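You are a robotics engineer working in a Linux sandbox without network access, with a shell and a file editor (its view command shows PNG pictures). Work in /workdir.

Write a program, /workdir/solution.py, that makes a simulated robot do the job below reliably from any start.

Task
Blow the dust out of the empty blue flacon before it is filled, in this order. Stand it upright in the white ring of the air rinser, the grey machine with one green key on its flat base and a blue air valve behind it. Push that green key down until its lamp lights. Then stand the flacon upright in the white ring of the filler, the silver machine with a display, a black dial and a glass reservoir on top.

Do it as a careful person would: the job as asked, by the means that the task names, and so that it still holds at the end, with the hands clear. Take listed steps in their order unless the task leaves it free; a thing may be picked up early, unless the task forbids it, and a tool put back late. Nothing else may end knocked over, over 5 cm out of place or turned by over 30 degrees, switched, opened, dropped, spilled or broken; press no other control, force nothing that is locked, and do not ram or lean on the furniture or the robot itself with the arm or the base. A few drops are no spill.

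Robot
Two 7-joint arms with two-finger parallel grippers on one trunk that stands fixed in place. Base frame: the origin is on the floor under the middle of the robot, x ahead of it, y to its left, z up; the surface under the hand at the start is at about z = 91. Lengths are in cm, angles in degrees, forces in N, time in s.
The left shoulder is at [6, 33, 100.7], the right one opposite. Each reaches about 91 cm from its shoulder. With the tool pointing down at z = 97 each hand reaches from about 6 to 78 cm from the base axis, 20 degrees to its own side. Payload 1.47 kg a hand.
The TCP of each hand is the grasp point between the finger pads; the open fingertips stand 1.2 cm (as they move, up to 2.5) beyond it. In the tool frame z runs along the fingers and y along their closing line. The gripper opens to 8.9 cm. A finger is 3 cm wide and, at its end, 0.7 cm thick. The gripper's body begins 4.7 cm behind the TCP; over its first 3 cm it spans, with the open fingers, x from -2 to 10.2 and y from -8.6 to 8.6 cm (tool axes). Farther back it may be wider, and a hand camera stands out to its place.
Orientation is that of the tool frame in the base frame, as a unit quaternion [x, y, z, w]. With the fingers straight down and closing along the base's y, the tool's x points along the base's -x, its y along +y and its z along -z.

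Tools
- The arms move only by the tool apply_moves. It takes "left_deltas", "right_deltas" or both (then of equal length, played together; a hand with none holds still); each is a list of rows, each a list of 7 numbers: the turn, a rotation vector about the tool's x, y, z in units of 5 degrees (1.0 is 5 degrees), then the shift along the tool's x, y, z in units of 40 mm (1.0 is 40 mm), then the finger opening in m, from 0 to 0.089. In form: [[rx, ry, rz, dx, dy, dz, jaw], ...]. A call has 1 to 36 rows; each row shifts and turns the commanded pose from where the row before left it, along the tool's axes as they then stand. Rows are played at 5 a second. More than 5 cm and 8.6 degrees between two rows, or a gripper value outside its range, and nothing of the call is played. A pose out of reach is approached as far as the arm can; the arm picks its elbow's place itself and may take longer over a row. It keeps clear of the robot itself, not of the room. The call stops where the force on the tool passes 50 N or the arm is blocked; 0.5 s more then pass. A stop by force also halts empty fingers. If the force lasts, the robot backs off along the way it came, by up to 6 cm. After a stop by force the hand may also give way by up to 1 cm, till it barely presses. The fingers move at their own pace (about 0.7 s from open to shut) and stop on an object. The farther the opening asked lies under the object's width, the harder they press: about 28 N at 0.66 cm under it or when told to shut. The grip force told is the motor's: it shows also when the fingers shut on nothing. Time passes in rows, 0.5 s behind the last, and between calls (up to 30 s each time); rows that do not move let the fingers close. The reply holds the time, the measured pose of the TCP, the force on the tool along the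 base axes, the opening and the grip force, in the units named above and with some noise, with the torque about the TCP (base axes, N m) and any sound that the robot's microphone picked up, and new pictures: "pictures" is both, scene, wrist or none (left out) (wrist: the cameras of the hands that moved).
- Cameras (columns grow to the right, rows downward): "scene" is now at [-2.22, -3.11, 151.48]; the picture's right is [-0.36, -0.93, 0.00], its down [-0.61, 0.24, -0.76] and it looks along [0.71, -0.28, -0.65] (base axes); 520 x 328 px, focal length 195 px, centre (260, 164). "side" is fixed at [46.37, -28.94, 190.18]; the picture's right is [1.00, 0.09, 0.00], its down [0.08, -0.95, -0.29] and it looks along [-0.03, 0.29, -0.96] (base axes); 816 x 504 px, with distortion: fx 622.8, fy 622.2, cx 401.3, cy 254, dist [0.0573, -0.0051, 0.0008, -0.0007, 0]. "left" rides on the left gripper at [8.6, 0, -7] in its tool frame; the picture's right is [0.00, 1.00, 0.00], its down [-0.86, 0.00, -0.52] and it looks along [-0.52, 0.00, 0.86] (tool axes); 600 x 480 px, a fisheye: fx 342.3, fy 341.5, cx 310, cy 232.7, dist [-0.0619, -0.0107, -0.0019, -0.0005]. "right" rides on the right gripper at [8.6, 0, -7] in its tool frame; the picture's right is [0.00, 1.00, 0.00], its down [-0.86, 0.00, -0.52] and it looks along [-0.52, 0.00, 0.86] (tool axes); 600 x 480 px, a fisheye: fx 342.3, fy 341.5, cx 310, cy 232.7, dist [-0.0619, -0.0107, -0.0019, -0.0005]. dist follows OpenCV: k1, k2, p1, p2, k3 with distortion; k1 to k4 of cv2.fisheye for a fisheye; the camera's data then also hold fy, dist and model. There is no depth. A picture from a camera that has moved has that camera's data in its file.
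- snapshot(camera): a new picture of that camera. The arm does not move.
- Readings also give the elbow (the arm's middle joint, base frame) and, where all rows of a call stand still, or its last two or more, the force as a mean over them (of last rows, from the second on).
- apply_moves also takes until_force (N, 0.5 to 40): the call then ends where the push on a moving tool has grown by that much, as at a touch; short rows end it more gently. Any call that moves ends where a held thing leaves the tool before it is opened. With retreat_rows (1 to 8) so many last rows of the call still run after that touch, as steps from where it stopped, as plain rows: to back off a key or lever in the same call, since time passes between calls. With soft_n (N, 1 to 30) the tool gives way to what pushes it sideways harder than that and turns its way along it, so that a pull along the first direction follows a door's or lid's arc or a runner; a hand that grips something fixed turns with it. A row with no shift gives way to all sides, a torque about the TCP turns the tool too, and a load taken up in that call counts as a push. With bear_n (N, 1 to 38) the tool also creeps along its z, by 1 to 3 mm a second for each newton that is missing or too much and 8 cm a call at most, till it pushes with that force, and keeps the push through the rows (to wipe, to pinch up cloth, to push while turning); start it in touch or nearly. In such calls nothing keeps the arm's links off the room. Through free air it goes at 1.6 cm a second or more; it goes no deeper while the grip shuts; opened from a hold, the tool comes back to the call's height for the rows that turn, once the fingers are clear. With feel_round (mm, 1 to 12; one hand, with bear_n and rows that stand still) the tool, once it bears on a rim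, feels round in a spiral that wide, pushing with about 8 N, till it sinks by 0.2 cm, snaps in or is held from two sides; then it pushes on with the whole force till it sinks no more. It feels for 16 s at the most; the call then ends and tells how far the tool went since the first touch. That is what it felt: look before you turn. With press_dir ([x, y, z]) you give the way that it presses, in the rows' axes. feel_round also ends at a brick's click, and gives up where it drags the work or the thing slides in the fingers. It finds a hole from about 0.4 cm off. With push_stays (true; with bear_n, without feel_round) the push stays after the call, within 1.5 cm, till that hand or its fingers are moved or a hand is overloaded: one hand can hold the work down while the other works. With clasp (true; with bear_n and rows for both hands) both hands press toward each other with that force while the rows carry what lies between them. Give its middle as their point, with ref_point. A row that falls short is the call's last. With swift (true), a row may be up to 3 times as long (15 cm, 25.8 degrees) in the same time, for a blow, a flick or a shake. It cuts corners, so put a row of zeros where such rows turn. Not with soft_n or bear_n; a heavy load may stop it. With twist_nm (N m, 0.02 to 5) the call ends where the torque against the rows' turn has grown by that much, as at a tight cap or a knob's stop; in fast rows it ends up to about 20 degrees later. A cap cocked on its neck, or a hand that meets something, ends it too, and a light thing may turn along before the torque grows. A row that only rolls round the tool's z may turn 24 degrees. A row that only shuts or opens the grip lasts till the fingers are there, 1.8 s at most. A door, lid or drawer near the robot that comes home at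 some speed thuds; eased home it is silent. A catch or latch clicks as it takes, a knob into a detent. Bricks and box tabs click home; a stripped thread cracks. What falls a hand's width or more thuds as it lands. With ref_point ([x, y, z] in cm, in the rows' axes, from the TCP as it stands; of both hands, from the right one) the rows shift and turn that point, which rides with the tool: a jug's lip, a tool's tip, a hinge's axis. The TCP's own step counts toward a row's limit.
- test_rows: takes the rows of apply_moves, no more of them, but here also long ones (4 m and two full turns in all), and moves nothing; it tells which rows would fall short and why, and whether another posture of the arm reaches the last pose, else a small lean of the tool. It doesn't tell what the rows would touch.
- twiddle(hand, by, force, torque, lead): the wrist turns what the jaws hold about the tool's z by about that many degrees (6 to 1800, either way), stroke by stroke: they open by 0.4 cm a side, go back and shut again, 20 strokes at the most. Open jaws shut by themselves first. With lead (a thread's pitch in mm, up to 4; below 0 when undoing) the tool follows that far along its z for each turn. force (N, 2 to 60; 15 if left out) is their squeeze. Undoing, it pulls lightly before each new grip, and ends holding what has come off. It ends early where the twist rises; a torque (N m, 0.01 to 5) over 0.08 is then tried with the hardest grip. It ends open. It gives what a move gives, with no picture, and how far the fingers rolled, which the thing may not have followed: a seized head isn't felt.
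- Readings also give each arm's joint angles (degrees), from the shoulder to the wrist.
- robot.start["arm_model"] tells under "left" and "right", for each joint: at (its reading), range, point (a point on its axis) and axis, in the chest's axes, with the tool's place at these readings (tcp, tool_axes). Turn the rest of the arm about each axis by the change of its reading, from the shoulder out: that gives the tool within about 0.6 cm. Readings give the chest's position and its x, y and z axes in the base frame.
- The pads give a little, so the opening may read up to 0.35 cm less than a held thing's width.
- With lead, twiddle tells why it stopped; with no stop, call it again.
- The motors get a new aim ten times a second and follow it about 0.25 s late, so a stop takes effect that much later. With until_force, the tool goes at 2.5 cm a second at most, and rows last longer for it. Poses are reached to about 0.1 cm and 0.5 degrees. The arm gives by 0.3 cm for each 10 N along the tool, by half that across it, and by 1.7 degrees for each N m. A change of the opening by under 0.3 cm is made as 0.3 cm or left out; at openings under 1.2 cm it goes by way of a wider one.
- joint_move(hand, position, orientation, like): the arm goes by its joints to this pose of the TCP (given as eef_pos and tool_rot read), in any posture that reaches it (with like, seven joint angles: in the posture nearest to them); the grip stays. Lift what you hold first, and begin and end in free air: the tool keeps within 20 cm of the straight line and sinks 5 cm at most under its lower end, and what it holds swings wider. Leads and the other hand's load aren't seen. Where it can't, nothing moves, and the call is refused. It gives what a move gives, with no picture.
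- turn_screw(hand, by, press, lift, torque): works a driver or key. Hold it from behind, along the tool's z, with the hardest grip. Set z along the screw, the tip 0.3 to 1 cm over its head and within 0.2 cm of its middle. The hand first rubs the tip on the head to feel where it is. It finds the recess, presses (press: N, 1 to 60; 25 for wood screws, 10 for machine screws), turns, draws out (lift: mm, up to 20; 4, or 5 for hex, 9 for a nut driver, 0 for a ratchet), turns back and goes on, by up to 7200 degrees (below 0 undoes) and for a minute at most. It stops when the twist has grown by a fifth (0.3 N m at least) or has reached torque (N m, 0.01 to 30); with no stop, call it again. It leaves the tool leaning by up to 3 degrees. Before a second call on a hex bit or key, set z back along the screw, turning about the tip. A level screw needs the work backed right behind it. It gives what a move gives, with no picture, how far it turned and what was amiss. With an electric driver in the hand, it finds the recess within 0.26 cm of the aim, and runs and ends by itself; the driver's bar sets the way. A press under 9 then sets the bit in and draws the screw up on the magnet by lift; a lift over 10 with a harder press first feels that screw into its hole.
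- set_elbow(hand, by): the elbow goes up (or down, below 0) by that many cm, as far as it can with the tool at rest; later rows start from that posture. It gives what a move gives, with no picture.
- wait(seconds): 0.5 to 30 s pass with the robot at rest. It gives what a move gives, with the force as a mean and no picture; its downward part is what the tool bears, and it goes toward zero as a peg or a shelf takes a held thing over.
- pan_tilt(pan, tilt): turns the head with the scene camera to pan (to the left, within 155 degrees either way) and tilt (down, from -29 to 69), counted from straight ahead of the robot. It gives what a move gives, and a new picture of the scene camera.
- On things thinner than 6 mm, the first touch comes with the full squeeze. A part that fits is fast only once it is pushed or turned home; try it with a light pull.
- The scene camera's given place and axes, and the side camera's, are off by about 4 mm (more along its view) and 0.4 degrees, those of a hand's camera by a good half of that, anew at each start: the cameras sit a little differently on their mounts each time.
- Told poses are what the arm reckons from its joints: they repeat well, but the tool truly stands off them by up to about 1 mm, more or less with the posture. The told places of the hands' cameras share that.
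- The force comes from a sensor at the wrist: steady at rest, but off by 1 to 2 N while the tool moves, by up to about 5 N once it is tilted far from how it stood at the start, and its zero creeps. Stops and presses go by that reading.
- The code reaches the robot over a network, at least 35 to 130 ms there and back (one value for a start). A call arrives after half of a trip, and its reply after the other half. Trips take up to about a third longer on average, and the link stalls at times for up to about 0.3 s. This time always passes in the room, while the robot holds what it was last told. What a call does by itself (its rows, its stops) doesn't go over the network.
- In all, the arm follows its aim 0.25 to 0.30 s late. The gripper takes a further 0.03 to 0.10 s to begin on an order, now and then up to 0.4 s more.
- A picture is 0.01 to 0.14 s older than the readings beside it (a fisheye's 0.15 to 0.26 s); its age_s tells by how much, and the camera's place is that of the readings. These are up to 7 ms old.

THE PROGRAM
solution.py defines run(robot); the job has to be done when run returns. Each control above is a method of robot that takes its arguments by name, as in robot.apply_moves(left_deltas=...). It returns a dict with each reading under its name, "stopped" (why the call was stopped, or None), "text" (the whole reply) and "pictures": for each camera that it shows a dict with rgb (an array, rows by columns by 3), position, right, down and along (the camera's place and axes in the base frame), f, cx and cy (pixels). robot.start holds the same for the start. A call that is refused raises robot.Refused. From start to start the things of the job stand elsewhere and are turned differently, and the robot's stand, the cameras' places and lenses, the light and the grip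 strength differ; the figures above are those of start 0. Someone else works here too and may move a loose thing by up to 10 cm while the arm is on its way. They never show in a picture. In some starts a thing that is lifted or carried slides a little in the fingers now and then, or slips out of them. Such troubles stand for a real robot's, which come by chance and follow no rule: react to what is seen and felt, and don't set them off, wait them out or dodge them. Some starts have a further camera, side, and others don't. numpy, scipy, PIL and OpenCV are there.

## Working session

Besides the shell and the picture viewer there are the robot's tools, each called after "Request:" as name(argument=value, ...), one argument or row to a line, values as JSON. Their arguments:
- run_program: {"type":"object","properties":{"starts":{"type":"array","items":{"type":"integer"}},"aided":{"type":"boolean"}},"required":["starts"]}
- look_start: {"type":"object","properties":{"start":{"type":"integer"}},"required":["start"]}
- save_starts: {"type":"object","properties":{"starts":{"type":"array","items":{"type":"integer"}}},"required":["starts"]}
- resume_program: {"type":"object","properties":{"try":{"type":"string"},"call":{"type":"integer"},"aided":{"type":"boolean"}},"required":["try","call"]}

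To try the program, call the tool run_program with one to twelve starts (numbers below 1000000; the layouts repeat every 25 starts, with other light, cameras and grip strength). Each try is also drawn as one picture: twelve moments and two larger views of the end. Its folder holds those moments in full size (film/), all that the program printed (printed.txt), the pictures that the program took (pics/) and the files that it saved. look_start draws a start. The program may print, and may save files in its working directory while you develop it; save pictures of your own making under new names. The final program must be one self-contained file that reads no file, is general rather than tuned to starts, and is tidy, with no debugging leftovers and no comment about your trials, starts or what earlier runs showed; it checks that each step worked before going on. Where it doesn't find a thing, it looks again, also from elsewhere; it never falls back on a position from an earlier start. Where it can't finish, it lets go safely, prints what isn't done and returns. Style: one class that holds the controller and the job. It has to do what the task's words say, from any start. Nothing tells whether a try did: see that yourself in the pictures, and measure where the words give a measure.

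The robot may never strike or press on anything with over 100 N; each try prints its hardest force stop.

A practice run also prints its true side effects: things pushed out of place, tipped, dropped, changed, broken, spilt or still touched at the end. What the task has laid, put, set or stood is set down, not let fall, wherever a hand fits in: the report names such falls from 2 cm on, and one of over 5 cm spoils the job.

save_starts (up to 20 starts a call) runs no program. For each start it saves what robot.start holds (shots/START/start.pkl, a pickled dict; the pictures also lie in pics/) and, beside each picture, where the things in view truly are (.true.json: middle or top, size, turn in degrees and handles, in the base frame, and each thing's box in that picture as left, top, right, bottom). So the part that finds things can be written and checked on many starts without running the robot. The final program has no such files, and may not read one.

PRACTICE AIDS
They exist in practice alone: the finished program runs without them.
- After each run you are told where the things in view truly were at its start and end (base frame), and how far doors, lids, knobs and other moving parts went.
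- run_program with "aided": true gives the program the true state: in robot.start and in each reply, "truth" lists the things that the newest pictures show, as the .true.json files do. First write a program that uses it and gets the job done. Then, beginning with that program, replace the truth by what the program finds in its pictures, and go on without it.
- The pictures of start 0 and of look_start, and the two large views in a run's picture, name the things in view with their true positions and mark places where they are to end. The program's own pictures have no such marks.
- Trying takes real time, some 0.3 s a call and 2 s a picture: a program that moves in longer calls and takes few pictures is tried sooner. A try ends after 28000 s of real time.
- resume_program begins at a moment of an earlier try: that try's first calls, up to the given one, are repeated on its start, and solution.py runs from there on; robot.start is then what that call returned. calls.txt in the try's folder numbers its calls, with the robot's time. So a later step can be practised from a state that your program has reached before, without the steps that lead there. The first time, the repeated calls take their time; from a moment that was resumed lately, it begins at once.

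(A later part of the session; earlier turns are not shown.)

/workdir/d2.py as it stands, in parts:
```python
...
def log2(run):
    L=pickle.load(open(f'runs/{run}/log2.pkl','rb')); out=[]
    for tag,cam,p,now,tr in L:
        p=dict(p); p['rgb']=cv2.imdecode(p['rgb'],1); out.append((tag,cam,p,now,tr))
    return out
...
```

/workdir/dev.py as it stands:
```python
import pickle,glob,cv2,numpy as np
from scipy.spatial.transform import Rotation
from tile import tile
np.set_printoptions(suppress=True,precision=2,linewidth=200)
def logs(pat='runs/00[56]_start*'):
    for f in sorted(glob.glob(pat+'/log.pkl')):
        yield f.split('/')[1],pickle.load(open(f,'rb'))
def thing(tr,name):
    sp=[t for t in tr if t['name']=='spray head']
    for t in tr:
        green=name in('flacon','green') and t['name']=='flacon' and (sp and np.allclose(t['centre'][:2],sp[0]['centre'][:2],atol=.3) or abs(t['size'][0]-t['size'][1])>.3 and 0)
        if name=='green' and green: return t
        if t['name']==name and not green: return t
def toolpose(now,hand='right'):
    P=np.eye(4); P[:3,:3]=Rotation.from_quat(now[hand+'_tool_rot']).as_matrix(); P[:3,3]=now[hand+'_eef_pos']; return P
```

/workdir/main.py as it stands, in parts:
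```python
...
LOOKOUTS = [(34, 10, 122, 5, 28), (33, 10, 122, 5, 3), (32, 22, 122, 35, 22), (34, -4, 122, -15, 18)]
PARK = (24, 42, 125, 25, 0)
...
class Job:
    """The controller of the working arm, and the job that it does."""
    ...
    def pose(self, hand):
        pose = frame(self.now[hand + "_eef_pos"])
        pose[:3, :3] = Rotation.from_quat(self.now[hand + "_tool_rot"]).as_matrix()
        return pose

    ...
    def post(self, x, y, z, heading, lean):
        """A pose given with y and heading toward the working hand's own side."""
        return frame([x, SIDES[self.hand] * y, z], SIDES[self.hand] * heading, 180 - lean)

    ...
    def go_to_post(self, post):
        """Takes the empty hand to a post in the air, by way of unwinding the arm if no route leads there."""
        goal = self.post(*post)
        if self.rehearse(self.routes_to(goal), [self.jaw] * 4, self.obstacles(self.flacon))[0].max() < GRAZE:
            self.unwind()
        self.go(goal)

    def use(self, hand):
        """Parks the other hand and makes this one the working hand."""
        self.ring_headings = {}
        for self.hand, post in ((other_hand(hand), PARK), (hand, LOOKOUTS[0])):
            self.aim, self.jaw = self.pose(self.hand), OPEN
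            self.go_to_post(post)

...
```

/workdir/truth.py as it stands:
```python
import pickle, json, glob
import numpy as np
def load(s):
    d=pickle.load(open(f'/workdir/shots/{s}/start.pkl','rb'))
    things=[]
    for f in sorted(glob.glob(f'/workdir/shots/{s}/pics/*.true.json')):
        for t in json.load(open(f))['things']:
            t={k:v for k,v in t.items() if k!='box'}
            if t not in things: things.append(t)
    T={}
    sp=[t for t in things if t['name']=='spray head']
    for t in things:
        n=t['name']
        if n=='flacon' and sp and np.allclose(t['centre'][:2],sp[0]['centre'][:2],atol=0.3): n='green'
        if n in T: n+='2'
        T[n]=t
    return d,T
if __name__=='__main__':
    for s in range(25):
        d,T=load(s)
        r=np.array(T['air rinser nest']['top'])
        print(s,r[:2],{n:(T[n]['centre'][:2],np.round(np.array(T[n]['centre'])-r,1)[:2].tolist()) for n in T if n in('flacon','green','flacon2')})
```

Request:
run_program(
  starts=[47,48,49,50,53,55],
)

```text
start 47: the program ran to its end; ended at 144 s after 106 calls; force stops 0; side effects: none; picture: runs/030_start47/film.png
truly, at the start (base frame, cm): flacon middle [52.5, -4.5, 94.9], turned -32.0 degrees; air rinser nest top [67.0, 18.0, 93.0], turned -90.0 degrees; blow key of the air rinser middle [61.5, 11.4, 93.4], slid to -0.0 (shut 0.0, open 0.3); filler nest top [67.0, -23.0, 93.0], turned -90.0 degrees; polishing cloth middle [47.7, 34.3, 91.1], its own corners [[56.0, 25.4, 91.1], [56.5, 42.1, 91.2], [39.8, 42.8, 91.1], [39.3, 26.1, 91.2]], 100% lying open; dose dial of the flacon filler middle [62.9, -32.8, 97.2], turned to 0.0 degrees (shut 0.0, open 120.0); spray head middle [48.0, -48.4, 99.4], turned 90.0 degrees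; power switch of the flacon filler middle [66.6, -41.0, 105.9], turned to -0.0 degrees (shut 0.0, open 50.0); flacon middle [48.0, -48.4, 94.9], turned 90.0 degrees; fill key of the flacon filler middle [63.6, -40.5, 95.8], slid to -0.0 (shut 0.0, open 0.3)
truly, at the end (base frame, cm): flacon middle [66.9, -23.0, 96.9], turned 4.0 degrees; air rinser nest top [67.0, 18.0, 93.0], turned -90.0 degrees; blow key of the air rinser middle [61.5, 11.4, 93.4], slid to -0.0 (shut 0.0, open 0.3); filler nest top [67.0, -23.0, 93.0], turned -90.0 degrees; polishing cloth middle [47.7, 34.3, 91.1], its own corners [[56.0, 25.4, 91.1], [56.5, 42.1, 91.2], [39.8, 42.8, 91.1], [39.3, 26.1, 91.2]], 100% lying open; dose dial of the flacon filler middle [62.9, -32.8, 97.2], turned to 0.0 degrees (shut 0.0, open 120.0)
truly, parts that move: blow key of the air rinser slides from 0 (shut) to 3 (open) mm: -0 at the start, -0 to 3 on the way, -0 at the end; dose dial of the flacon filler turns from 0 (shut) to 120 (open) degrees: 0 at the start, 0 to 0 on the way, 0 at the end; power switch of the flacon filler turns from 0 (shut) to 50 (open) degrees: -0 at the start, -0 to -0 on the way, -0 at the end; fill key of the flacon filler slides from 0 (shut) to 3 (open) mm: -0 at the start, -0 to -0 on the way, -0 at the end; air valve of the air rinser turns from 0 (shut) to 90 (open) degrees: 90 at the start, 90 to 90 on the way, 90 at the end; top left bottling bench drawer slides from 0 (shut) to 475 (open) mm: 0 at the start, 0 to 0 on the way, 0 at the end; second left bottling bench drawer slides from 0 (shut) to 475 (open) mm: 0 at the start, 0 to 0 on the way, 0 at the end
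Setback: the carry was stopped (stopped in row 10 (right hand): the held thing left the tool; the commanded pose is now the measured one).
Done: the flacon is blown out and stands in the filler's ring.

start 48: the program ran to its end; ended at 113 s after 86 calls; force stops 0; side effects: none; picture: runs/030_start48/film.png
truly, at the start (base frame, cm): flacon middle [55.6, 8.0, 94.9], turned -8.0 degrees; air rinser nest top [77.0, 18.0, 93.0], turned -90.0 degrees; blow key of the air rinser middle [71.5, 11.4, 93.4], slid to -0.0 (shut 0.0, open 0.3); filler nest top [77.0, -23.0, 93.0], turned -90.0 degrees; polishing cloth middle [57.7, 34.3, 91.1], its own corners [[66.0, 25.4, 91.1], [66.5, 42.1, 91.2], [49.8, 42.8, 91.1], [49.3, 26.1, 91.2]], 100% lying open
truly, at the end (base frame, cm): flacon middle [77.1, -22.9, 96.9], turned -4.0 degrees; air rinser nest top [77.0, 18.0, 93.0], turned -90.0 degrees; blow key of the air rinser middle [71.5, 11.4, 93.4], slid to -0.0 (shut 0.0, open 0.3); filler nest top [77.0, -23.0, 93.0], turned -90.0 degrees
truly, parts that move: blow key of the air rinser slides from 0 (shut) to 3 (open) mm: -0 at the start, -0 to 3 on the way, -0 at the end; air valve of the air rinser turns from 0 (shut) to 90 (open) degrees: 90 at the start, 90 to 90 on the way, 90 at the end; top left bottling bench drawer slides from 0 (shut) to 475 (open) mm: 0 at the start, 0 to 0 on the way, 0 at the end; second left bottling bench drawer slides from 0 (shut) to 475 (open) mm: 0 at the start, 0 to 0 on the way, 0 at the end; dose dial of the flacon filler turns from 0 (shut) to 120 (open) degrees: 0 at the start, 0 to 0 on the way, 0 at the end; power switch of the flacon filler turns from 0 (shut) to 50 (open) degrees: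 -0 at the start, -0 to -0 on the way, -0 at the end; fill key of the flacon filler slides from 0 (shut) to 3 (open) mm: -0 at the start, -0 to -0 on the way, -0 at the end
Done: the flacon is blown out and stands in the filler's ring.

start 49: the program ran to its end; ended at 234 s after 138 calls; force stops 0; side effects: none; picture: runs/030_start49/film.png
truly, at the start (base frame, cm): flacon middle [66.6, -8.3, 94.9], turned 77.0 degrees; air rinser nest top [62.0, 18.0, 93.0], turned -90.0 degrees; blow key of the air rinser middle [56.5, 11.4, 93.4], slid to -0.0 (shut 0.0, open 0.3); filler nest top [62.0, -23.0, 93.0], turned -90.0 degrees; polishing cloth middle [42.7, 34.3, 91.1], its own corners [[51.0, 25.4, 91.1], [51.5, 42.1, 91.2], [34.8, 42.8, 91.1], [34.3, 26.1, 91.2]], 100% lying open; pump switch of the vacuum tester middle [47.5, -68.5, 94.2], turned to -0.0 degrees (shut 0.0, open 50.0); power switch of the flacon filler middle [61.6, -41.0, 105.9], turned to -0.0 degrees (shut 0.0, open 50.0); spray head middle [59.5, -54.0, 99.4], turned 90.0 degrees; air valve of the air rinser middle [75.8, 18.0, 113.5], turned to 90.0 degrees (shut 0.0, open 90.0); fill key of the flacon filler middle [58.6, -40.5, 95.8], slid to -0.0 (shut 0.0, open 0.3); flacon middle [59.5, -54.0, 94.9], turned 90.0 degrees
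truly, at the end (base frame, cm): flacon middle [62.1, 18.0, 96.9], turned 90.0 degrees; air rinser nest top [62.0, 18.0, 93.0], turned -90.0 degrees; blow key of the air rinser middle [56.5, 11.4, 93.4], slid to -0.0 (shut 0.0, open 0.3); filler nest top [62.0, -23.0, 93.0], turned -90.0 degrees; polishing cloth middle [42.7, 34.3, 91.1], its own corners [[51.0, 25.4, 91.1], [51.5, 42.1, 91.2], [34.8, 42.8, 91.1], [34.3, 26.1, 91.2]], 100% lying open; air valve of the air rinser middle [75.8, 18.0, 113.5], turned to 90.0 degrees (shut 0.0, open 90.0)
truly, parts that move: blow key of the air rinser slides from 0 (shut) to 3 (open) mm: -0 at the start, -0 to 3 on the way, -0 at the end; pump switch of the vacuum tester turns from 0 (shut) to 50 (open) degrees: -0 at the start, -0 to -0 on the way, -0 at the end; power switch of the flacon filler turns from 0 (shut) to 50 (open) degrees: -0 at the start, -0 to -0 on the way, -0 at the end; air valve of the air rinser turns from 0 (shut) to 90 (open) degrees: 90 at the start, 90 to 90 on the way, 90 at the end; fill key of the flacon filler slides from 0 (shut) to 3 (open) mm: -0 at the start, -0 to -0 on the way, -0 at the end; dose dial of the flacon filler turns from 0 (shut) to 120 (open) degrees: 0 at the start, 0 to 0 on the way, 0 at the end; top left bottling bench drawer slides from 0 (shut) to 475 (open) mm: 0 at the start, 0 to 0 on the way, 0 at the end; second left bottling bench drawer slides from 0 (shut) to 475 (open) mm: 0 at the start, 0 to 0 on the way, 0 at the end
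Setback: the arm finds no free way.
Setback: the arm finds no free way.
Setback: it found no way there; nothing moved.
Setback: it found no way there; nothing moved.
Setback: it found no way there; nothing moved.
Setback: the arm finds no free way.
Setback: the arm finds no free way.
Setback: the arm finds no free way.
Setback: the arm finds no free way.
Setback: the arm finds no free way.
Setback: the arm finds no free way.
Setback: the arm finds no free way.
Setback: the arm finds no free way.
Setback: the arm finds no free way.
Not done: the flacon is not confirmed to stand in the filler's ring.

start 50: the program ran to its end; ended at 128 s after 95 calls; force stops 0; side effects: none; picture: runs/030_start50/film.png
truly, at the start (base frame, cm): flacon middle [35.4, -1.8, 94.9], turned -24.0 degrees; air rinser nest top [57.0, 18.0, 93.0], turned -90.0 degrees; blow key of the air rinser middle [51.5, 11.4, 93.4], slid to -0.0 (shut 0.0, open 0.3); filler nest top [57.0, -23.0, 93.0], turned -90.0 degrees; polishing cloth middle [37.7, 34.3, 91.1], its own corners [[46.0, 25.4, 91.1], [46.5, 42.1, 91.2], [29.8, 42.8, 91.1], [29.3, 26.1, 91.2]], 100% lying open; air valve of the air rinser middle [70.8, 18.0, 113.5], turned to 90.0 degrees (shut 0.0, open 90.0); dose dial of the flacon filler middle [52.9, -32.8, 97.2], turned to 0.0 degrees (shut 0.0, open 120.0); spray head middle [38.0, -46.0, 99.4], turned 90.0 degrees; power switch of the flacon filler middle [56.6, -41.0, 105.9], turned to -0.0 degrees (shut 0.0, open 50.0)
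truly, at the end (base frame, cm): flacon middle [57.1, -22.9, 96.9], turned 0.0 degrees; air rinser nest top [57.0, 18.0, 93.0], turned -90.0 degrees; blow key of the air rinser middle [51.5, 11.4, 93.4], slid to -0.0 (shut 0.0, open 0.3); filler nest top [57.0, -23.0, 93.0], turned -90.0 degrees; polishing cloth middle [37.7, 34.3, 91.1], its own corners [[46.0, 25.4, 91.1], [46.5, 42.1, 91.2], [29.8, 42.8, 91.1], [29.3, 26.1, 91.2]], 100% lying open; dose dial of the flacon filler middle [52.9, -32.8, 97.2], turned to 0.0 degrees (shut 0.0, open 120.0); power switch of the flacon filler middle [56.6, -41.0, 105.9], turned to -0.0 degrees (shut 0.0, open 50.0); spray head middle [38.0, -46.0, 99.4], turned 90.0 degrees; fill key of the flacon filler middle [53.6, -40.5, 95.8], slid to -0.0 (shut 0.0, open 0.3)
truly, parts that move: blow key of the air rinser slides from 0 (shut) to 3 (open) mm: -0 at the start, -0 to 3 on the way, -0 at the end; air valve of the air rinser turns from 0 (shut) to 90 (open) degrees: 90 at the start, 90 to 90 on the way, 90 at the end; dose dial of the flacon filler turns from 0 (shut) to 120 (open) degrees: 0 at the start, 0 to 0 on the way, 0 at the end; power switch of the flacon filler turns from 0 (shut) to 50 (open) degrees: -0 at the start, -0 to -0 on the way, -0 at the end; fill key of the flacon filler slides from 0 (shut) to 3 (open) mm: -0 at the start, -0 to -0 on the way, -0 at the end; top left bottling bench drawer slides from 0 (shut) to 475 (open) mm: 0 at the start, 0 to 0 on the way, 0 at the end; second left bottling bench drawer slides from 0 (shut) to 475 (open) mm: 0 at the start, 0 to 0 on the way, 0 at the end
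Setback: the flacon is not where it was.
Done: the flacon is blown out and stands in the filler's ring.

start 53: the program ran to its end; ended at 122 s after 86 calls; force stops 0; side effects: none; picture: runs/030_start53/film.png
truly, at the start (base frame, cm): flacon middle [37.8, -14.0, 94.9], turned -10.0 degrees; air rinser nest top [62.0, 23.0, 93.0], turned -90.0 degrees; blow key of the air rinser middle [56.5, 16.4, 93.4], slid to -0.0 (shut 0.0, open 0.3); filler nest top [62.0, -18.0, 93.0], turned -90.0 degrees; polishing cloth middle [42.7, 39.3, 91.1], its own corners [[51.0, 30.4, 91.1], [51.5, 47.1, 91.2], [34.8, 47.8, 91.1], [34.3, 31.1, 91.2]], 100% lying open; air valve of the air rinser middle [75.8, 23.0, 113.5], turned to 90.0 degrees (shut 0.0, open 90.0)
truly, at the end (base frame, cm): flacon middle [61.8, -17.9, 96.9], turned 19.0 degrees; air rinser nest top [62.0, 23.0, 93.0], turned -90.0 degrees; blow key of the air rinser middle [56.5, 16.4, 93.4], slid to -0.0 (shut 0.0, open 0.3); filler nest top [62.0, -18.0, 93.0], turned -90.0 degrees; polishing cloth middle [42.7, 39.3, 91.1], its own corners [[51.0, 30.4, 91.1], [51.5, 47.1, 91.2], [34.8, 47.8, 91.1], [34.3, 31.1, 91.2]], 100% lying open; dose dial of the flacon filler middle [57.9, -27.8, 97.2], turned to 0.0 degrees (shut 0.0, open 120.0); power switch of the flacon filler middle [61.6, -36.0, 105.9], turned to -0.0 degrees (shut 0.0, open 50.0); fill key of the flacon filler middle [58.6, -35.5, 95.8], slid to -0.0 (shut 0.0, open 0.3)
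truly, parts that move: blow key of the air rinser slides from 0 (shut) to 3 (open) mm: -0 at the start, -0 to 3 on the way, -0 at the end; air valve of the air rinser turns from 0 (shut) to 90 (open) degrees: 90 at the start, 90 to 90 on the way, 90 at the end; dose dial of the flacon filler turns from 0 (shut) to 120 (open) degrees: 0 at the start, 0 to 0 on the way, 0 at the end; power switch of the flacon filler turns from 0 (shut) to 50 (open) degrees: -0 at the start, -0 to -0 on the way, -0 at the end; fill key of the flacon filler slides from 0 (shut) to 3 (open) mm: -0 at the start, -0 to -0 on the way, -0 at the end; top left bottling bench drawer slides from 0 (shut) to 475 (open) mm: 0 at the start, 0 to 0 on the way, 0 at the end; second left bottling bench drawer slides from 0 (shut) to 475 (open) mm: 0 at the start, 0 to 0 on the way, 0 at the end
Done: the flacon is blown out and stands in the filler's ring.

start 55: the program ran to its end; ended at 118 s after 86 calls; force stops 0; side effects: none; picture: runs/030_start55/film.png
truly, at the start (base frame, cm): flacon middle [52.3, 4.8, 94.9], turned 64.0 degrees; air rinser nest top [77.0, 18.0, 93.0], turned -90.0 degrees; blow key of the air rinser middle [71.5, 11.4, 93.4], slid to -0.0 (shut 0.0, open 0.3); filler nest top [77.0, -23.0, 93.0], turned -90.0 degrees; polishing cloth middle [57.7, 34.2, 91.1], its own corners [[66.0, 25.4, 91.1], [66.6, 42.1, 91.2], [49.9, 42.8, 91.1], [49.3, 26.1, 91.2]], 100% lying open
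truly, at the end (base frame, cm): flacon middle [77.1, -23.0, 96.9], turned 65.0 degrees; air rinser nest top [77.0, 18.0, 93.0], turned -90.0 degrees; blow key of the air rinser middle [71.5, 11.4, 93.4], slid to -0.0 (shut 0.0, open 0.3); filler nest top [77.0, -23.0, 93.0], turned -90.0 degrees
truly, parts that move: blow key of the air rinser slides from 0 (shut) to 3 (open) mm: -0 at the start, -0 to 3 on the way, -0 at the end; air valve of the air rinser turns from 0 (shut) to 90 (open) degrees: 90 at the start, 90 to 90 on the way, 90 at the end; top left bottling bench drawer slides from 0 (shut) to 475 (open) mm: 0 at the start, 0 to 0 on the way, 0 at the end; second left bottling bench drawer slides from 0 (shut) to 475 (open) mm: 0 at the start, 0 to 0 on the way, 0 at the end; dose dial of the flacon filler turns from 0 (shut) to 120 (open) degrees: 0 at the start, 0 to 0 on the way, 0 at the end; power switch of the flacon filler turns from 0 (shut) to 50 (open) degrees: -0 at the start, -0 to -0 on the way, -0 at the end; fill key of the flacon filler slides from 0 (shut) to 3 (open) mm: -0 at the start, -0 to -0 on the way, -0 at the end
Done: the flacon is blown out and stands in the filler's ring.
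```

View /workdir/runs/030_start49/film.png

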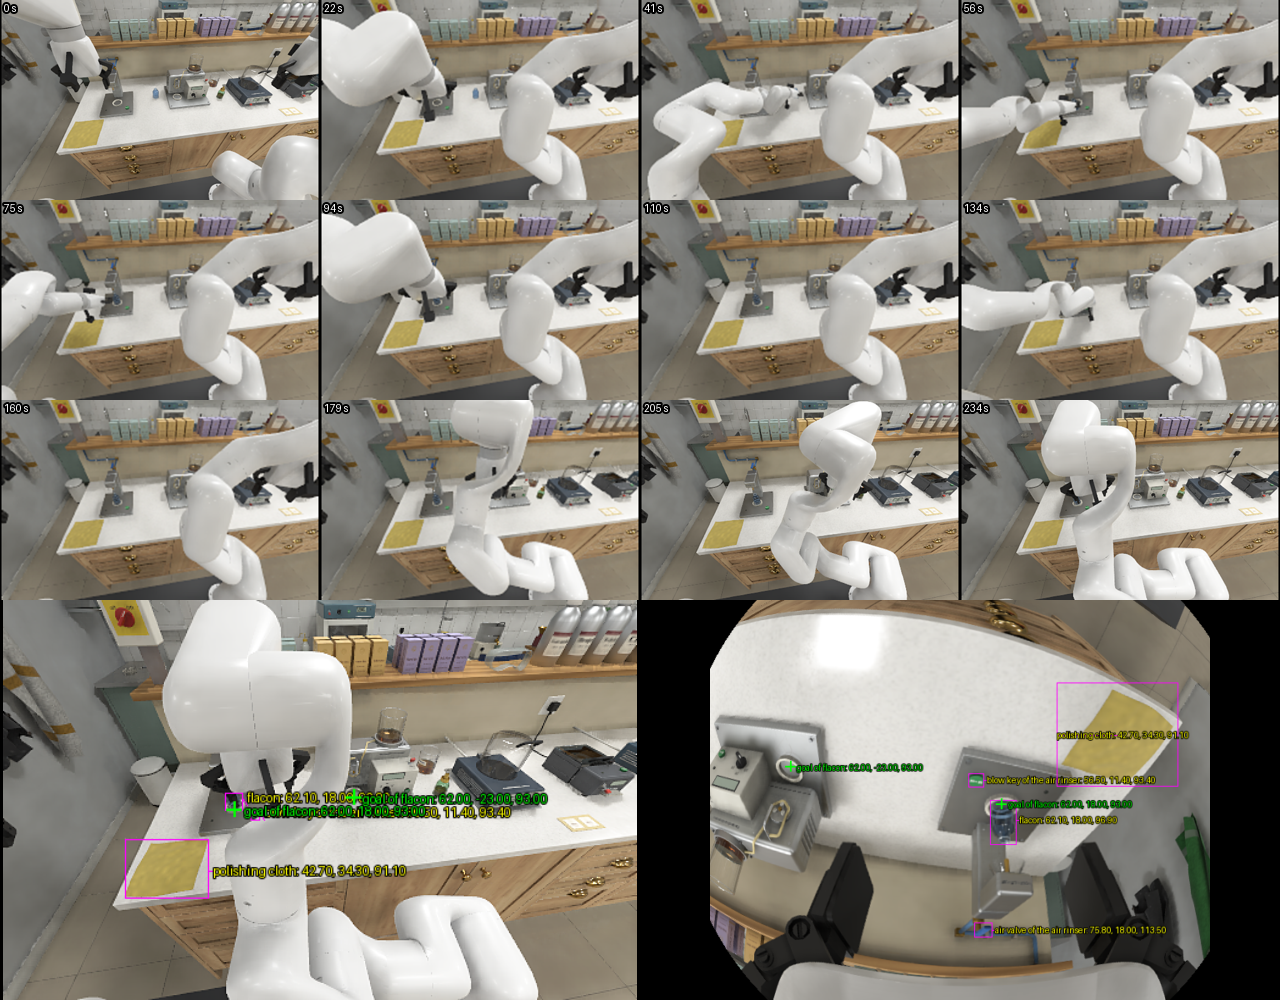

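```bash
cd /workdir; cat runs/030_start49/calls.txt | awk '{printf "%s:%s:%s ", $1,$2,substr($4,1,5)}'; echo; ls runs/030_start49/pics | grep png | tr '\n' ' '; grep -l "66.6, -8.3\|66.6 *-8" runs/01*/out.txt | head -3; grep -v "measure_" runs/010_start24/out.txt | cut -c1-150
```

```text
1:2.9:apply 2:8.8:apply 3:10.5:apply 4:10.6:snaps 5:14.2:apply 6:15.4:apply 7:18.6:apply 8:21.9:apply 9:23.5:apply 10:23.6:snaps 11:27.7:apply 12:27.7:snaps 13:31.8:apply 14:31.8:snaps 15:35.4:apply 16:35.5:snaps 17:37.4:apply 18:37.5:snaps 19:39.4:apply 20:39.4:snaps 21:41.1:apply 22:41.2:snaps 23:42.6:apply 24:42.7:snaps 25:42.8:snaps 26:44.7:apply 27:44.8:snaps 28:48.5:apply 29:48.6:snaps 30:53.1:apply 31:53.2:snaps 32:55.8:apply 33:55.9:snaps 34:57.9:apply 35:57.9:snaps 36:59.9:apply 37:60.0:snaps 38:61.7:apply 39:61.8:snaps 40:65.2:apply 41:65.3:snaps 42:66.6:apply 43:68.8:apply 44:70.0:apply 45:70.1:snaps 46:71.7:apply 47:73.3:apply 48:74.8:apply 49:77.0:apply 50:78.2:apply 51:79.4:apply 52:80.4:apply 53:81.5:apply 54:82.7:apply 55:83.7:apply 56:84.8:apply 57:86.0:apply 58:87.0:apply 59:93.7:joint 60:96.9:apply 61:100.3:apply 62:102.8:apply 63:102.8:snaps 64:102.9:snaps 65:105.9:apply 66:107.1:apply 67:109.6:apply 68:113.0:apply 69:114.0:apply 70:114.8:joint 71:116.8:apply 72:116.9:snaps 73:122.5:apply 74:122.5:snaps 75:124.4:apply 76:124.4:snaps 77:125.0:snaps 78:126.6:apply 79:128.7:apply 80:128.7:snaps 81:128.8:snaps 82:130.5:apply 83:130.5:snaps 84:133.5:apply 85:135.1:wait 86:135.1:snaps 87:137.2:apply 88:137.2:snaps 89:138.5:apply 90:140.0:apply 91:142.5:apply 92:143.7:apply 93:147.4:apply 94:150.7:apply 95:152.4:apply 96:152.4:snaps 97:155.5:apply 98:156.7:apply 99:160.0:apply 100:163.3:apply 101:165.4:apply 102:165.5:snaps 103:168.7:apply 104:169.9:apply 105:173.3:apply 106:176.6:apply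 107:178.7:apply 108:178.7:snaps 109:181.7:apply 110:182.9:apply 111:186.2:apply 112:189.4:apply 113:191.9:apply 114:192.0:snaps 115:195.3:apply 116:196.5:apply 117:198.9:apply 118:202.3:apply 119:204.8:apply 120:204.9:snaps 121:205.0:snaps 122:207.9:apply 123:209.1:apply 124:211.6:apply 125:214.8:apply 126:217.0:apply 127:217.1:snaps 128:220.1:apply 129:221.4:apply 130:225.5:apply 131:228.9:apply 132:230.9:apply 133:231.0:snaps 134:233.3:apply 135:234.4:apply 
000_left.png 000_right.png 000_scene.png 000_side.png 005_right.png 013_left.png 016_left.png 018_left.png 021_left.png 023_left.png 025_left.png 028_left.png 030_left.png 031_left.png 033_left.png 036_left.png 038_left.png 041_left.png 043_left.png 045_left.png 048_left.png 050_left.png 055_left.png 081_right.png 082_scene.png 092_left.png 094_left.png 097_left.png 098_left.png 101_left.png 102_left.png 104_left.png 108_left.png 110_left.png 120_right.png 127_left.png 135_right.png 142_left.png 149_right.png 150_scene.png 157_left.png 164_right.png runs/010_start24/out.txt
  0   6.5 survey           q0.72 op8.88 at [66.63 -8.28 90.98] rel [ 32.33   4.54 -31.03] ax [ 0.1 -0.2] err [ 0.04  0.01 -0.02] tilt 0
   plan #38/133 room 0.9 strain 0.0 travel 6.6
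ring rinser right 0 q0.67 (array([61.98, 18.05, 93.2 ]), np.float64(0.1)) [-0.02  0.05  0.2 ]
   plan #5/19 room 0.8 strain 0.0 travel 5.0
   go #3/6 room 3.3 strain 0.0 travel 1.2
  2  15.1 close_in         q0.72 op8.88 at [66.71 -8.23 91.27] rel [  8.12   0.16 -14.65] ax [-0.8 -0.5] err [-0.02  0.09  0.27] tilt 0
   stop stopped in row 15 (right hand): the force on the tool change [0.2, 0.0, 1.2] []
 16  53.8 stands_in        q0.64 op8.88 at [61.98 18.01 93.15] rel [ 11.16  -0.07 -13.04] ax [0.  0.3] err [-0.02  0.03  0.15] tilt 0
   blow #0/4 room 1.3 strain 0.0 travel 1.1
   key facing -0.8
 18  57.6 stands_in        q0.75 op0.00 at [61.93 18.   93.16] rel [10.24  4.91 -8.47] ax [-0.5 -0.2] err [-0.11  0.01  0.16] tilt 0
   glow 0.000
   stop None [-0.9, -1.5, 5.6] ['heard: click']
   glow 0.056
 21  66.2 stands_in        q0.72 op0.00 at [61.96 18.04 93.12] rel [10.41  4.8  -8.54] ax [-0.7 -0.4] err [-0.08  0.02  0.12] tilt 0
   plan #71/133 room 0.9 strain 0.4 travel 6.3
ring filler right -20 q0.69 (array([ 61.93, -22.84,  93.24]), np.float64(0.2)) [-0.12  0.13  0.24]
   plan #11/19 room 0.8 strain 0.4 travel 5.2
 23  76.5 close_in         q0.70 op8.88 at [61.86 18.   93.25] rel [ 11.03  -0.03 -12.76] ax [-2.8 -0.3] err [-0.32  0.02  0.24] tilt 0
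   stop stopped in row 11 (right hand): the force on the tool change [0.5, 0.3, 0.6] []
 37 114.9 stands_in        q0.58 op8.88 at [ 61.99 -22.83  93.09] rel [ 11.24   0.05 -13.21] ax [0.5 0.1] err [-0.    0.07  0.09] tilt 0
Done: the flacon is blown out and stands in the filler's ring.
```

Request:
save_starts(
  starts=[49],
)

```text
shots/49: start.pkl, pics/000_scene.true.json, pics/000_right.true.json, pics/000_left.true.json, pics/000_side.true.json
```

```bash
cd /workdir && cat > t61.py <<'E'
from d2 import *
import glob,os
for s in sorted(int(d) for d in os.listdir('shots') if d.isdigit()):
    m=pickle.load(open(f'shots/{s}/start.pkl','rb')); f=glob.glob(f'runs/0[01][094]_start{s}/log2.pkl')
    lo=np.int32(pickle.load(open(f[0],'rb'))[0][3]['right_joint angles']).tolist() if f else None
    if s<13 or s>23: print(s,np.int32(m['right_eef_pos']).tolist(),np.int32(m['right_joint angles']).tolist(),'L',np.int32(m['left_joint angles']).tolist(),'look',lo)
E
python t61.py; cat runs/030_start49/pics/005_right.json | head -c 600
```

```text
0 [30, -9, 128] [38, -11, 3, 73, 0, 117, -137] L [43, -23, -10, 99, -4, 103, -147] look None
1 [34, -18, 125] [73, -23, -29, 86, -12, 114, -138] L [52, -20, -16, 95, -5, 103, -143] look None
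2 [37, -9, 119] [42, -11, -5, 91, 0, 100, -143] L [44, -23, -11, 94, -4, 108, -148] look [42, -31, 7, 111, -18, 83, -126]
3 [31, -7, 126] [45, -9, 0, 76, 0, 113, -134] L [79, -21, -33, 79, -13, 117, -138] look None
4 [37, -11, 122] [48, -11, -11, 86, -2, 105, -143] L [45, -17, -3, 78, -1, 118, -138] look [48, -31, 3, 111, -21, 84, -123]
5 [30, -8, 124] [39, -14, 4, 85, 1, 109, -136] L [48, -20, -5, 79, -2, 120, -138] look [37, -32, 10, 112, -16, 82, -127]
6 [38, -7, 119] [35, -8, 1, 88, 0, 99, -142] L [72, -32, -27, 98, -15, 109, -136] look None
7 [33, -20, 122] [71, -30, -27, 95, -14, 110, -137] L [46, -12, -11, 80, -2, 111, -145] look [69, -31, -8, 110, -29, 88, -116]
8 [36, -15, 121] [65, -20, -24, 93, -8, 104, -140] L [56, -20, -10, 82, -4, 118, -135] look None
9 [30, -9, 128] [37, -10, 4, 71, 1, 118, -137] L [70, -33, -26, 102, -15, 108, -136] look [36, -32, 11, 112, -16, 82, -128]
10 [36, -13, 119] [60, -18, -20, 97, -6, 100, -140] L [46, -16, -3, 77, -1, 119, -138] look [58, -31, -2, 111, -25, 85, -120]
11 [31, -7, 125] [38, -11, 5, 79, 1, 112, -135] L [55, -24, -18, 93, -8, 110, -144] look [37, -32, 10, 112, -16, 82, -127]
12 [40, -23, 121] [83, -28, -43, 91, -20, 108, -142] L [53, -13, -15, 89, -3, 103, -142] look [80, -32, -14, 110, -34, 91, -111]
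24 [35, -16, 124] [63, -18, -23, 85, -7, 110, -142] L [57, -16, -19, 86, -5, 109, -143] look [62, -31, -4, 111, -27, 86, -118]
49 [28, -52, 125] [-47, -23, 3, 90, 1, 113, 136] L [46, -14, -12, 80, -3, 113, -146] look None
{"position": [23.21, -9.08, 124.21], "right": [0.0919, 0.9957, 0.0027], "down": [0.5109, -0.0495, 0.8582], "along": [0.8547, -0.0776, -0.5133], "f": 342.3, "cx": 310.0, "cy": 232.7, "fy": 341.5, "dist": [-0.0619, -0.0107, -0.0019, -0.0005], "model": "fisheye", "age_s": 0.226}
```

Request:
save_starts(
  starts=[74,99,124,100,101,102,103,104,105,106,107,108,109,110,111,112,113,114,115,116],
)

```text
shots/74: start.pkl, pics/000_scene.true.json, pics/000_right.true.json, pics/000_left.true.json, pics/000_side.true.json
shots/99: start.pkl, pics/000_scene.true.json, pics/000_right.true.json, pics/000_left.true.json, pics/000_side.true.json
shots/124: start.pkl, pics/000_scene.true.json, pics/000_right.true.json, pics/000_left.true.json, pics/000_side.true.json
shots/100: start.pkl, pics/000_scene.true.json, pics/000_right.true.json, pics/000_left.true.json, pics/000_side.true.json
shots/101: start.pkl, pics/000_scene.true.json, pics/000_right.true.json, pics/000_left.true.json, pics/000_side.true.json
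shots/102: start.pkl, pics/000_scene.true.json, pics/000_right.true.json, pics/000_left.true.json, pics/000_side.true.json
shots/103: start.pkl, pics/000_scene.true.json, pics/000_right.true.json, pics/000_left.true.json, pics/000_side.true.json
shots/104: start.pkl, pics/000_scene.true.json, pics/000_right.true.json, pics/000_left.true.json, pics/000_side.true.json
shots/105: start.pkl, pics/000_scene.true.json, pics/000_right.true.json, pics/000_left.true.json, pics/000_side.true.json
shots/106: start.pkl, pics/000_scene.true.json, pics/000_right.true.json, pics/000_left.true.json, pics/000_side.true.json
shots/107: start.pkl, pics/000_scene.true.json, pics/000_right.true.json, pics/000_left.true.json, pics/000_side.true.json
shots/108: start.pkl, pics/000_scene.true.json, pics/000_right.true.json, pics/000_left.true.json, pics/000_side.true.json
shots/109: start.pkl, pics/000_scene.true.json, pics/000_right.true.json, pics/000_left.true.json, pics/000_side.true.json
shots/110: start.pkl, pics/000_scene.true.json, pics/000_right.true.json, pics/000_left.true.json, pics/000_side.true.json
shots/111: start.pkl, pics/000_scene.true.json, pics/000_right.true.json, pics/000_left.true.json, pics/000_side.true.json
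shots/112: start.pkl, pics/000_scene.true.json, pics/000_right.true.json, pics/000_left.true.json, pics/000_side.true.json
shots/113: start.pkl, pics/000_scene.true.json, pics/000_right.true.json, pics/000_left.true.json, pics/000_side.true.json
shots/114: start.pkl, pics/000_scene.true.json, pics/000_right.true.json, pics/000_left.true.json, pics/000_side.true.json
shots/115: start.pkl, pics/000_scene.true.json, pics/000_right.true.json, pics/000_left.true.json, pics/000_side.true.json
shots/116: start.pkl, pics/000_scene.true.json, pics/000_right.true.json, pics/000_left.true.json, pics/000_side.true.json
```

```bash
cd /workdir && cat > t62.py <<'E'
import pickle,os,numpy as np
R=[]
for s in sorted(int(d) for d in os.listdir('shots') if d.isdigit()):
    m=pickle.load(open(f'shots/{s}/start.pkl','rb'))
    for h in ('right','left'):
        q=np.array(m[h+'_joint angles']); R.append(q)
        if np.abs(q-[55,-20,-12,87,-6,110,-140]).max()>35: print(s,h,np.int32(m[h+'_eef_pos']).tolist(),np.int32(q).tolist(),np.int32(m[h+'_elbow']).tolist())
print(len(R)//2)
E
python t62.py
```

```text
49 right [28, -52, 125] [-47, -23, 3, 90, 1, 113, 136] [1, -27, 129]
46
```

```bash
cd /workdir && (cat main.py; cat <<'E'

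def run(robot):
    j=Job(robot); R=[45,-31,5,111,-20,84,-124]
    def show(t): print(t, j.hand, np.int32(j.now[j.hand+'_joint angles']).tolist(), np.int32(j.now[j.hand+'_elbow']).tolist(), j.now['time_s'])
    def jm(post):
        p=j.post(*post)
        try: j.now=robot.joint_move(hand=j.hand,position=p[:3,3].tolist(),orientation=Rotation.from_matrix(p[:3,:3]).as_quat().tolist(),like=R); j.aim=j.pose(j.hand); show('jm %s'%(j.now['stopped'],))
        except robot.Refused as e: print('refused',e)
    j.use('right'); show('cartesian')
    jm(LOOKOUTS[0])
    j.go_to_post(PARK); show('park'); jm(PARK); j.go_to_post(LOOKOUTS[0]); show('back')
    j.use('left'); show('cartesian'); jm(LOOKOUTS[0])
E
) > solution.py
```

```text
(no output)
```

Request:
run_program(
  starts=[49],
  aided=true,
)

```text
start 49: the program ran to its end; ended at 30 s after 9 calls; force stops 0; side effects: none; picture: runs/033_start49/film.png
truly, at the start (base frame, cm): flacon middle [66.6, -8.3, 94.9], turned 77.0 degrees; air rinser nest top [62.0, 18.0, 93.0], turned -90.0 degrees; blow key of the air rinser middle [56.5, 11.4, 93.4], slid to -0.0 (shut 0.0, open 0.3); filler nest top [62.0, -23.0, 93.0], turned -90.0 degrees; polishing cloth middle [42.7, 34.3, 91.1], its own corners [[51.0, 25.4, 91.1], [51.5, 42.1, 91.2], [34.8, 42.8, 91.1], [34.3, 26.1, 91.2]], 100% lying open; pump switch of the vacuum tester middle [47.5, -68.5, 94.2], turned to -0.0 degrees (shut 0.0, open 50.0); power switch of the flacon filler middle [61.6, -41.0, 105.9], turned to -0.0 degrees (shut 0.0, open 50.0); spray head middle [59.5, -54.0, 99.4], turned 90.0 degrees; air valve of the air rinser middle [75.8, 18.0, 113.5], turned to 90.0 degrees (shut 0.0, open 90.0); fill key of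 the flacon filler middle [58.6, -40.5, 95.8], slid to -0.0 (shut 0.0, open 0.3); flacon middle [59.5, -54.0, 94.9], turned 90.0 degrees
truly, at the end (base frame, cm): flacon middle [66.6, -8.3, 94.9], turned 77.0 degrees; air rinser nest top [62.0, 18.0, 93.0], turned -90.0 degrees; blow key of the air rinser middle [56.5, 11.4, 93.4], slid to -0.0 (shut 0.0, open 0.3); filler nest top [62.0, -23.0, 93.0], turned -90.0 degrees; polishing cloth middle [42.7, 34.3, 91.1], its own corners [[51.0, 25.4, 91.1], [51.5, 42.1, 91.2], [34.8, 42.8, 91.1], [34.3, 26.1, 91.2]], 100% lying open; power switch of the flacon filler middle [61.6, -41.0, 105.9], turned to -0.0 degrees (shut 0.0, open 50.0); air valve of the air rinser middle [75.8, 18.0, 113.5], turned to 90.0 degrees (shut 0.0, open 90.0); dose dial of the flacon filler middle [57.9, -32.8, 97.2], turned to 0.0 degrees (shut 0.0, open 120.0)
truly, parts that move: blow key of the air rinser slides from 0 (shut) to 3 (open) mm: -0 at the start, -0 to -0 on the way, -0 at the end; pump switch of the vacuum tester turns from 0 (shut) to 50 (open) degrees: -0 at the start, -0 to -0 on the way, -0 at the end; power switch of the flacon filler turns from 0 (shut) to 50 (open) degrees: -0 at the start, -0 to -0 on the way, -0 at the end; air valve of the air rinser turns from 0 (shut) to 90 (open) degrees: 90 at the start, 90 to 90 on the way, 90 at the end; fill key of the flacon filler slides from 0 (shut) to 3 (open) mm: -0 at the start, -0 to -0 on the way, -0 at the end; dose dial of the flacon filler turns from 0 (shut) to 120 (open) degrees: 0 at the start, 0 to 0 on the way, 0 at the end
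cartesian right [-106, -90, 3, 103, 79, 148, 155] [14, -4, 105] 8.9
jm None right [45, -31, 6, 111, -19, 83, -124] [-1, -40, 128] 15.1
park right [38, -47, -21, 98, -19, 125, -143] [-7, -45, 124] 18.4
jm None right [19, -43, -17, 100, -13, 121, -155] [-8, -39, 125] 19.5
back right [24, -34, 18, 112, -9, 80, -133] [-5, -36, 127] 22.8
cartesian left [42, -31, 8, 111, -18, 83, -126] [-2, 39, 128] 29.3
jm None left [45, -31, 6, 111, -20, 83, -124] [-2, 40, 128] 30.2
```

```bash
cd /workdir && cp main.py solution.py
```

```text
(no output)
```

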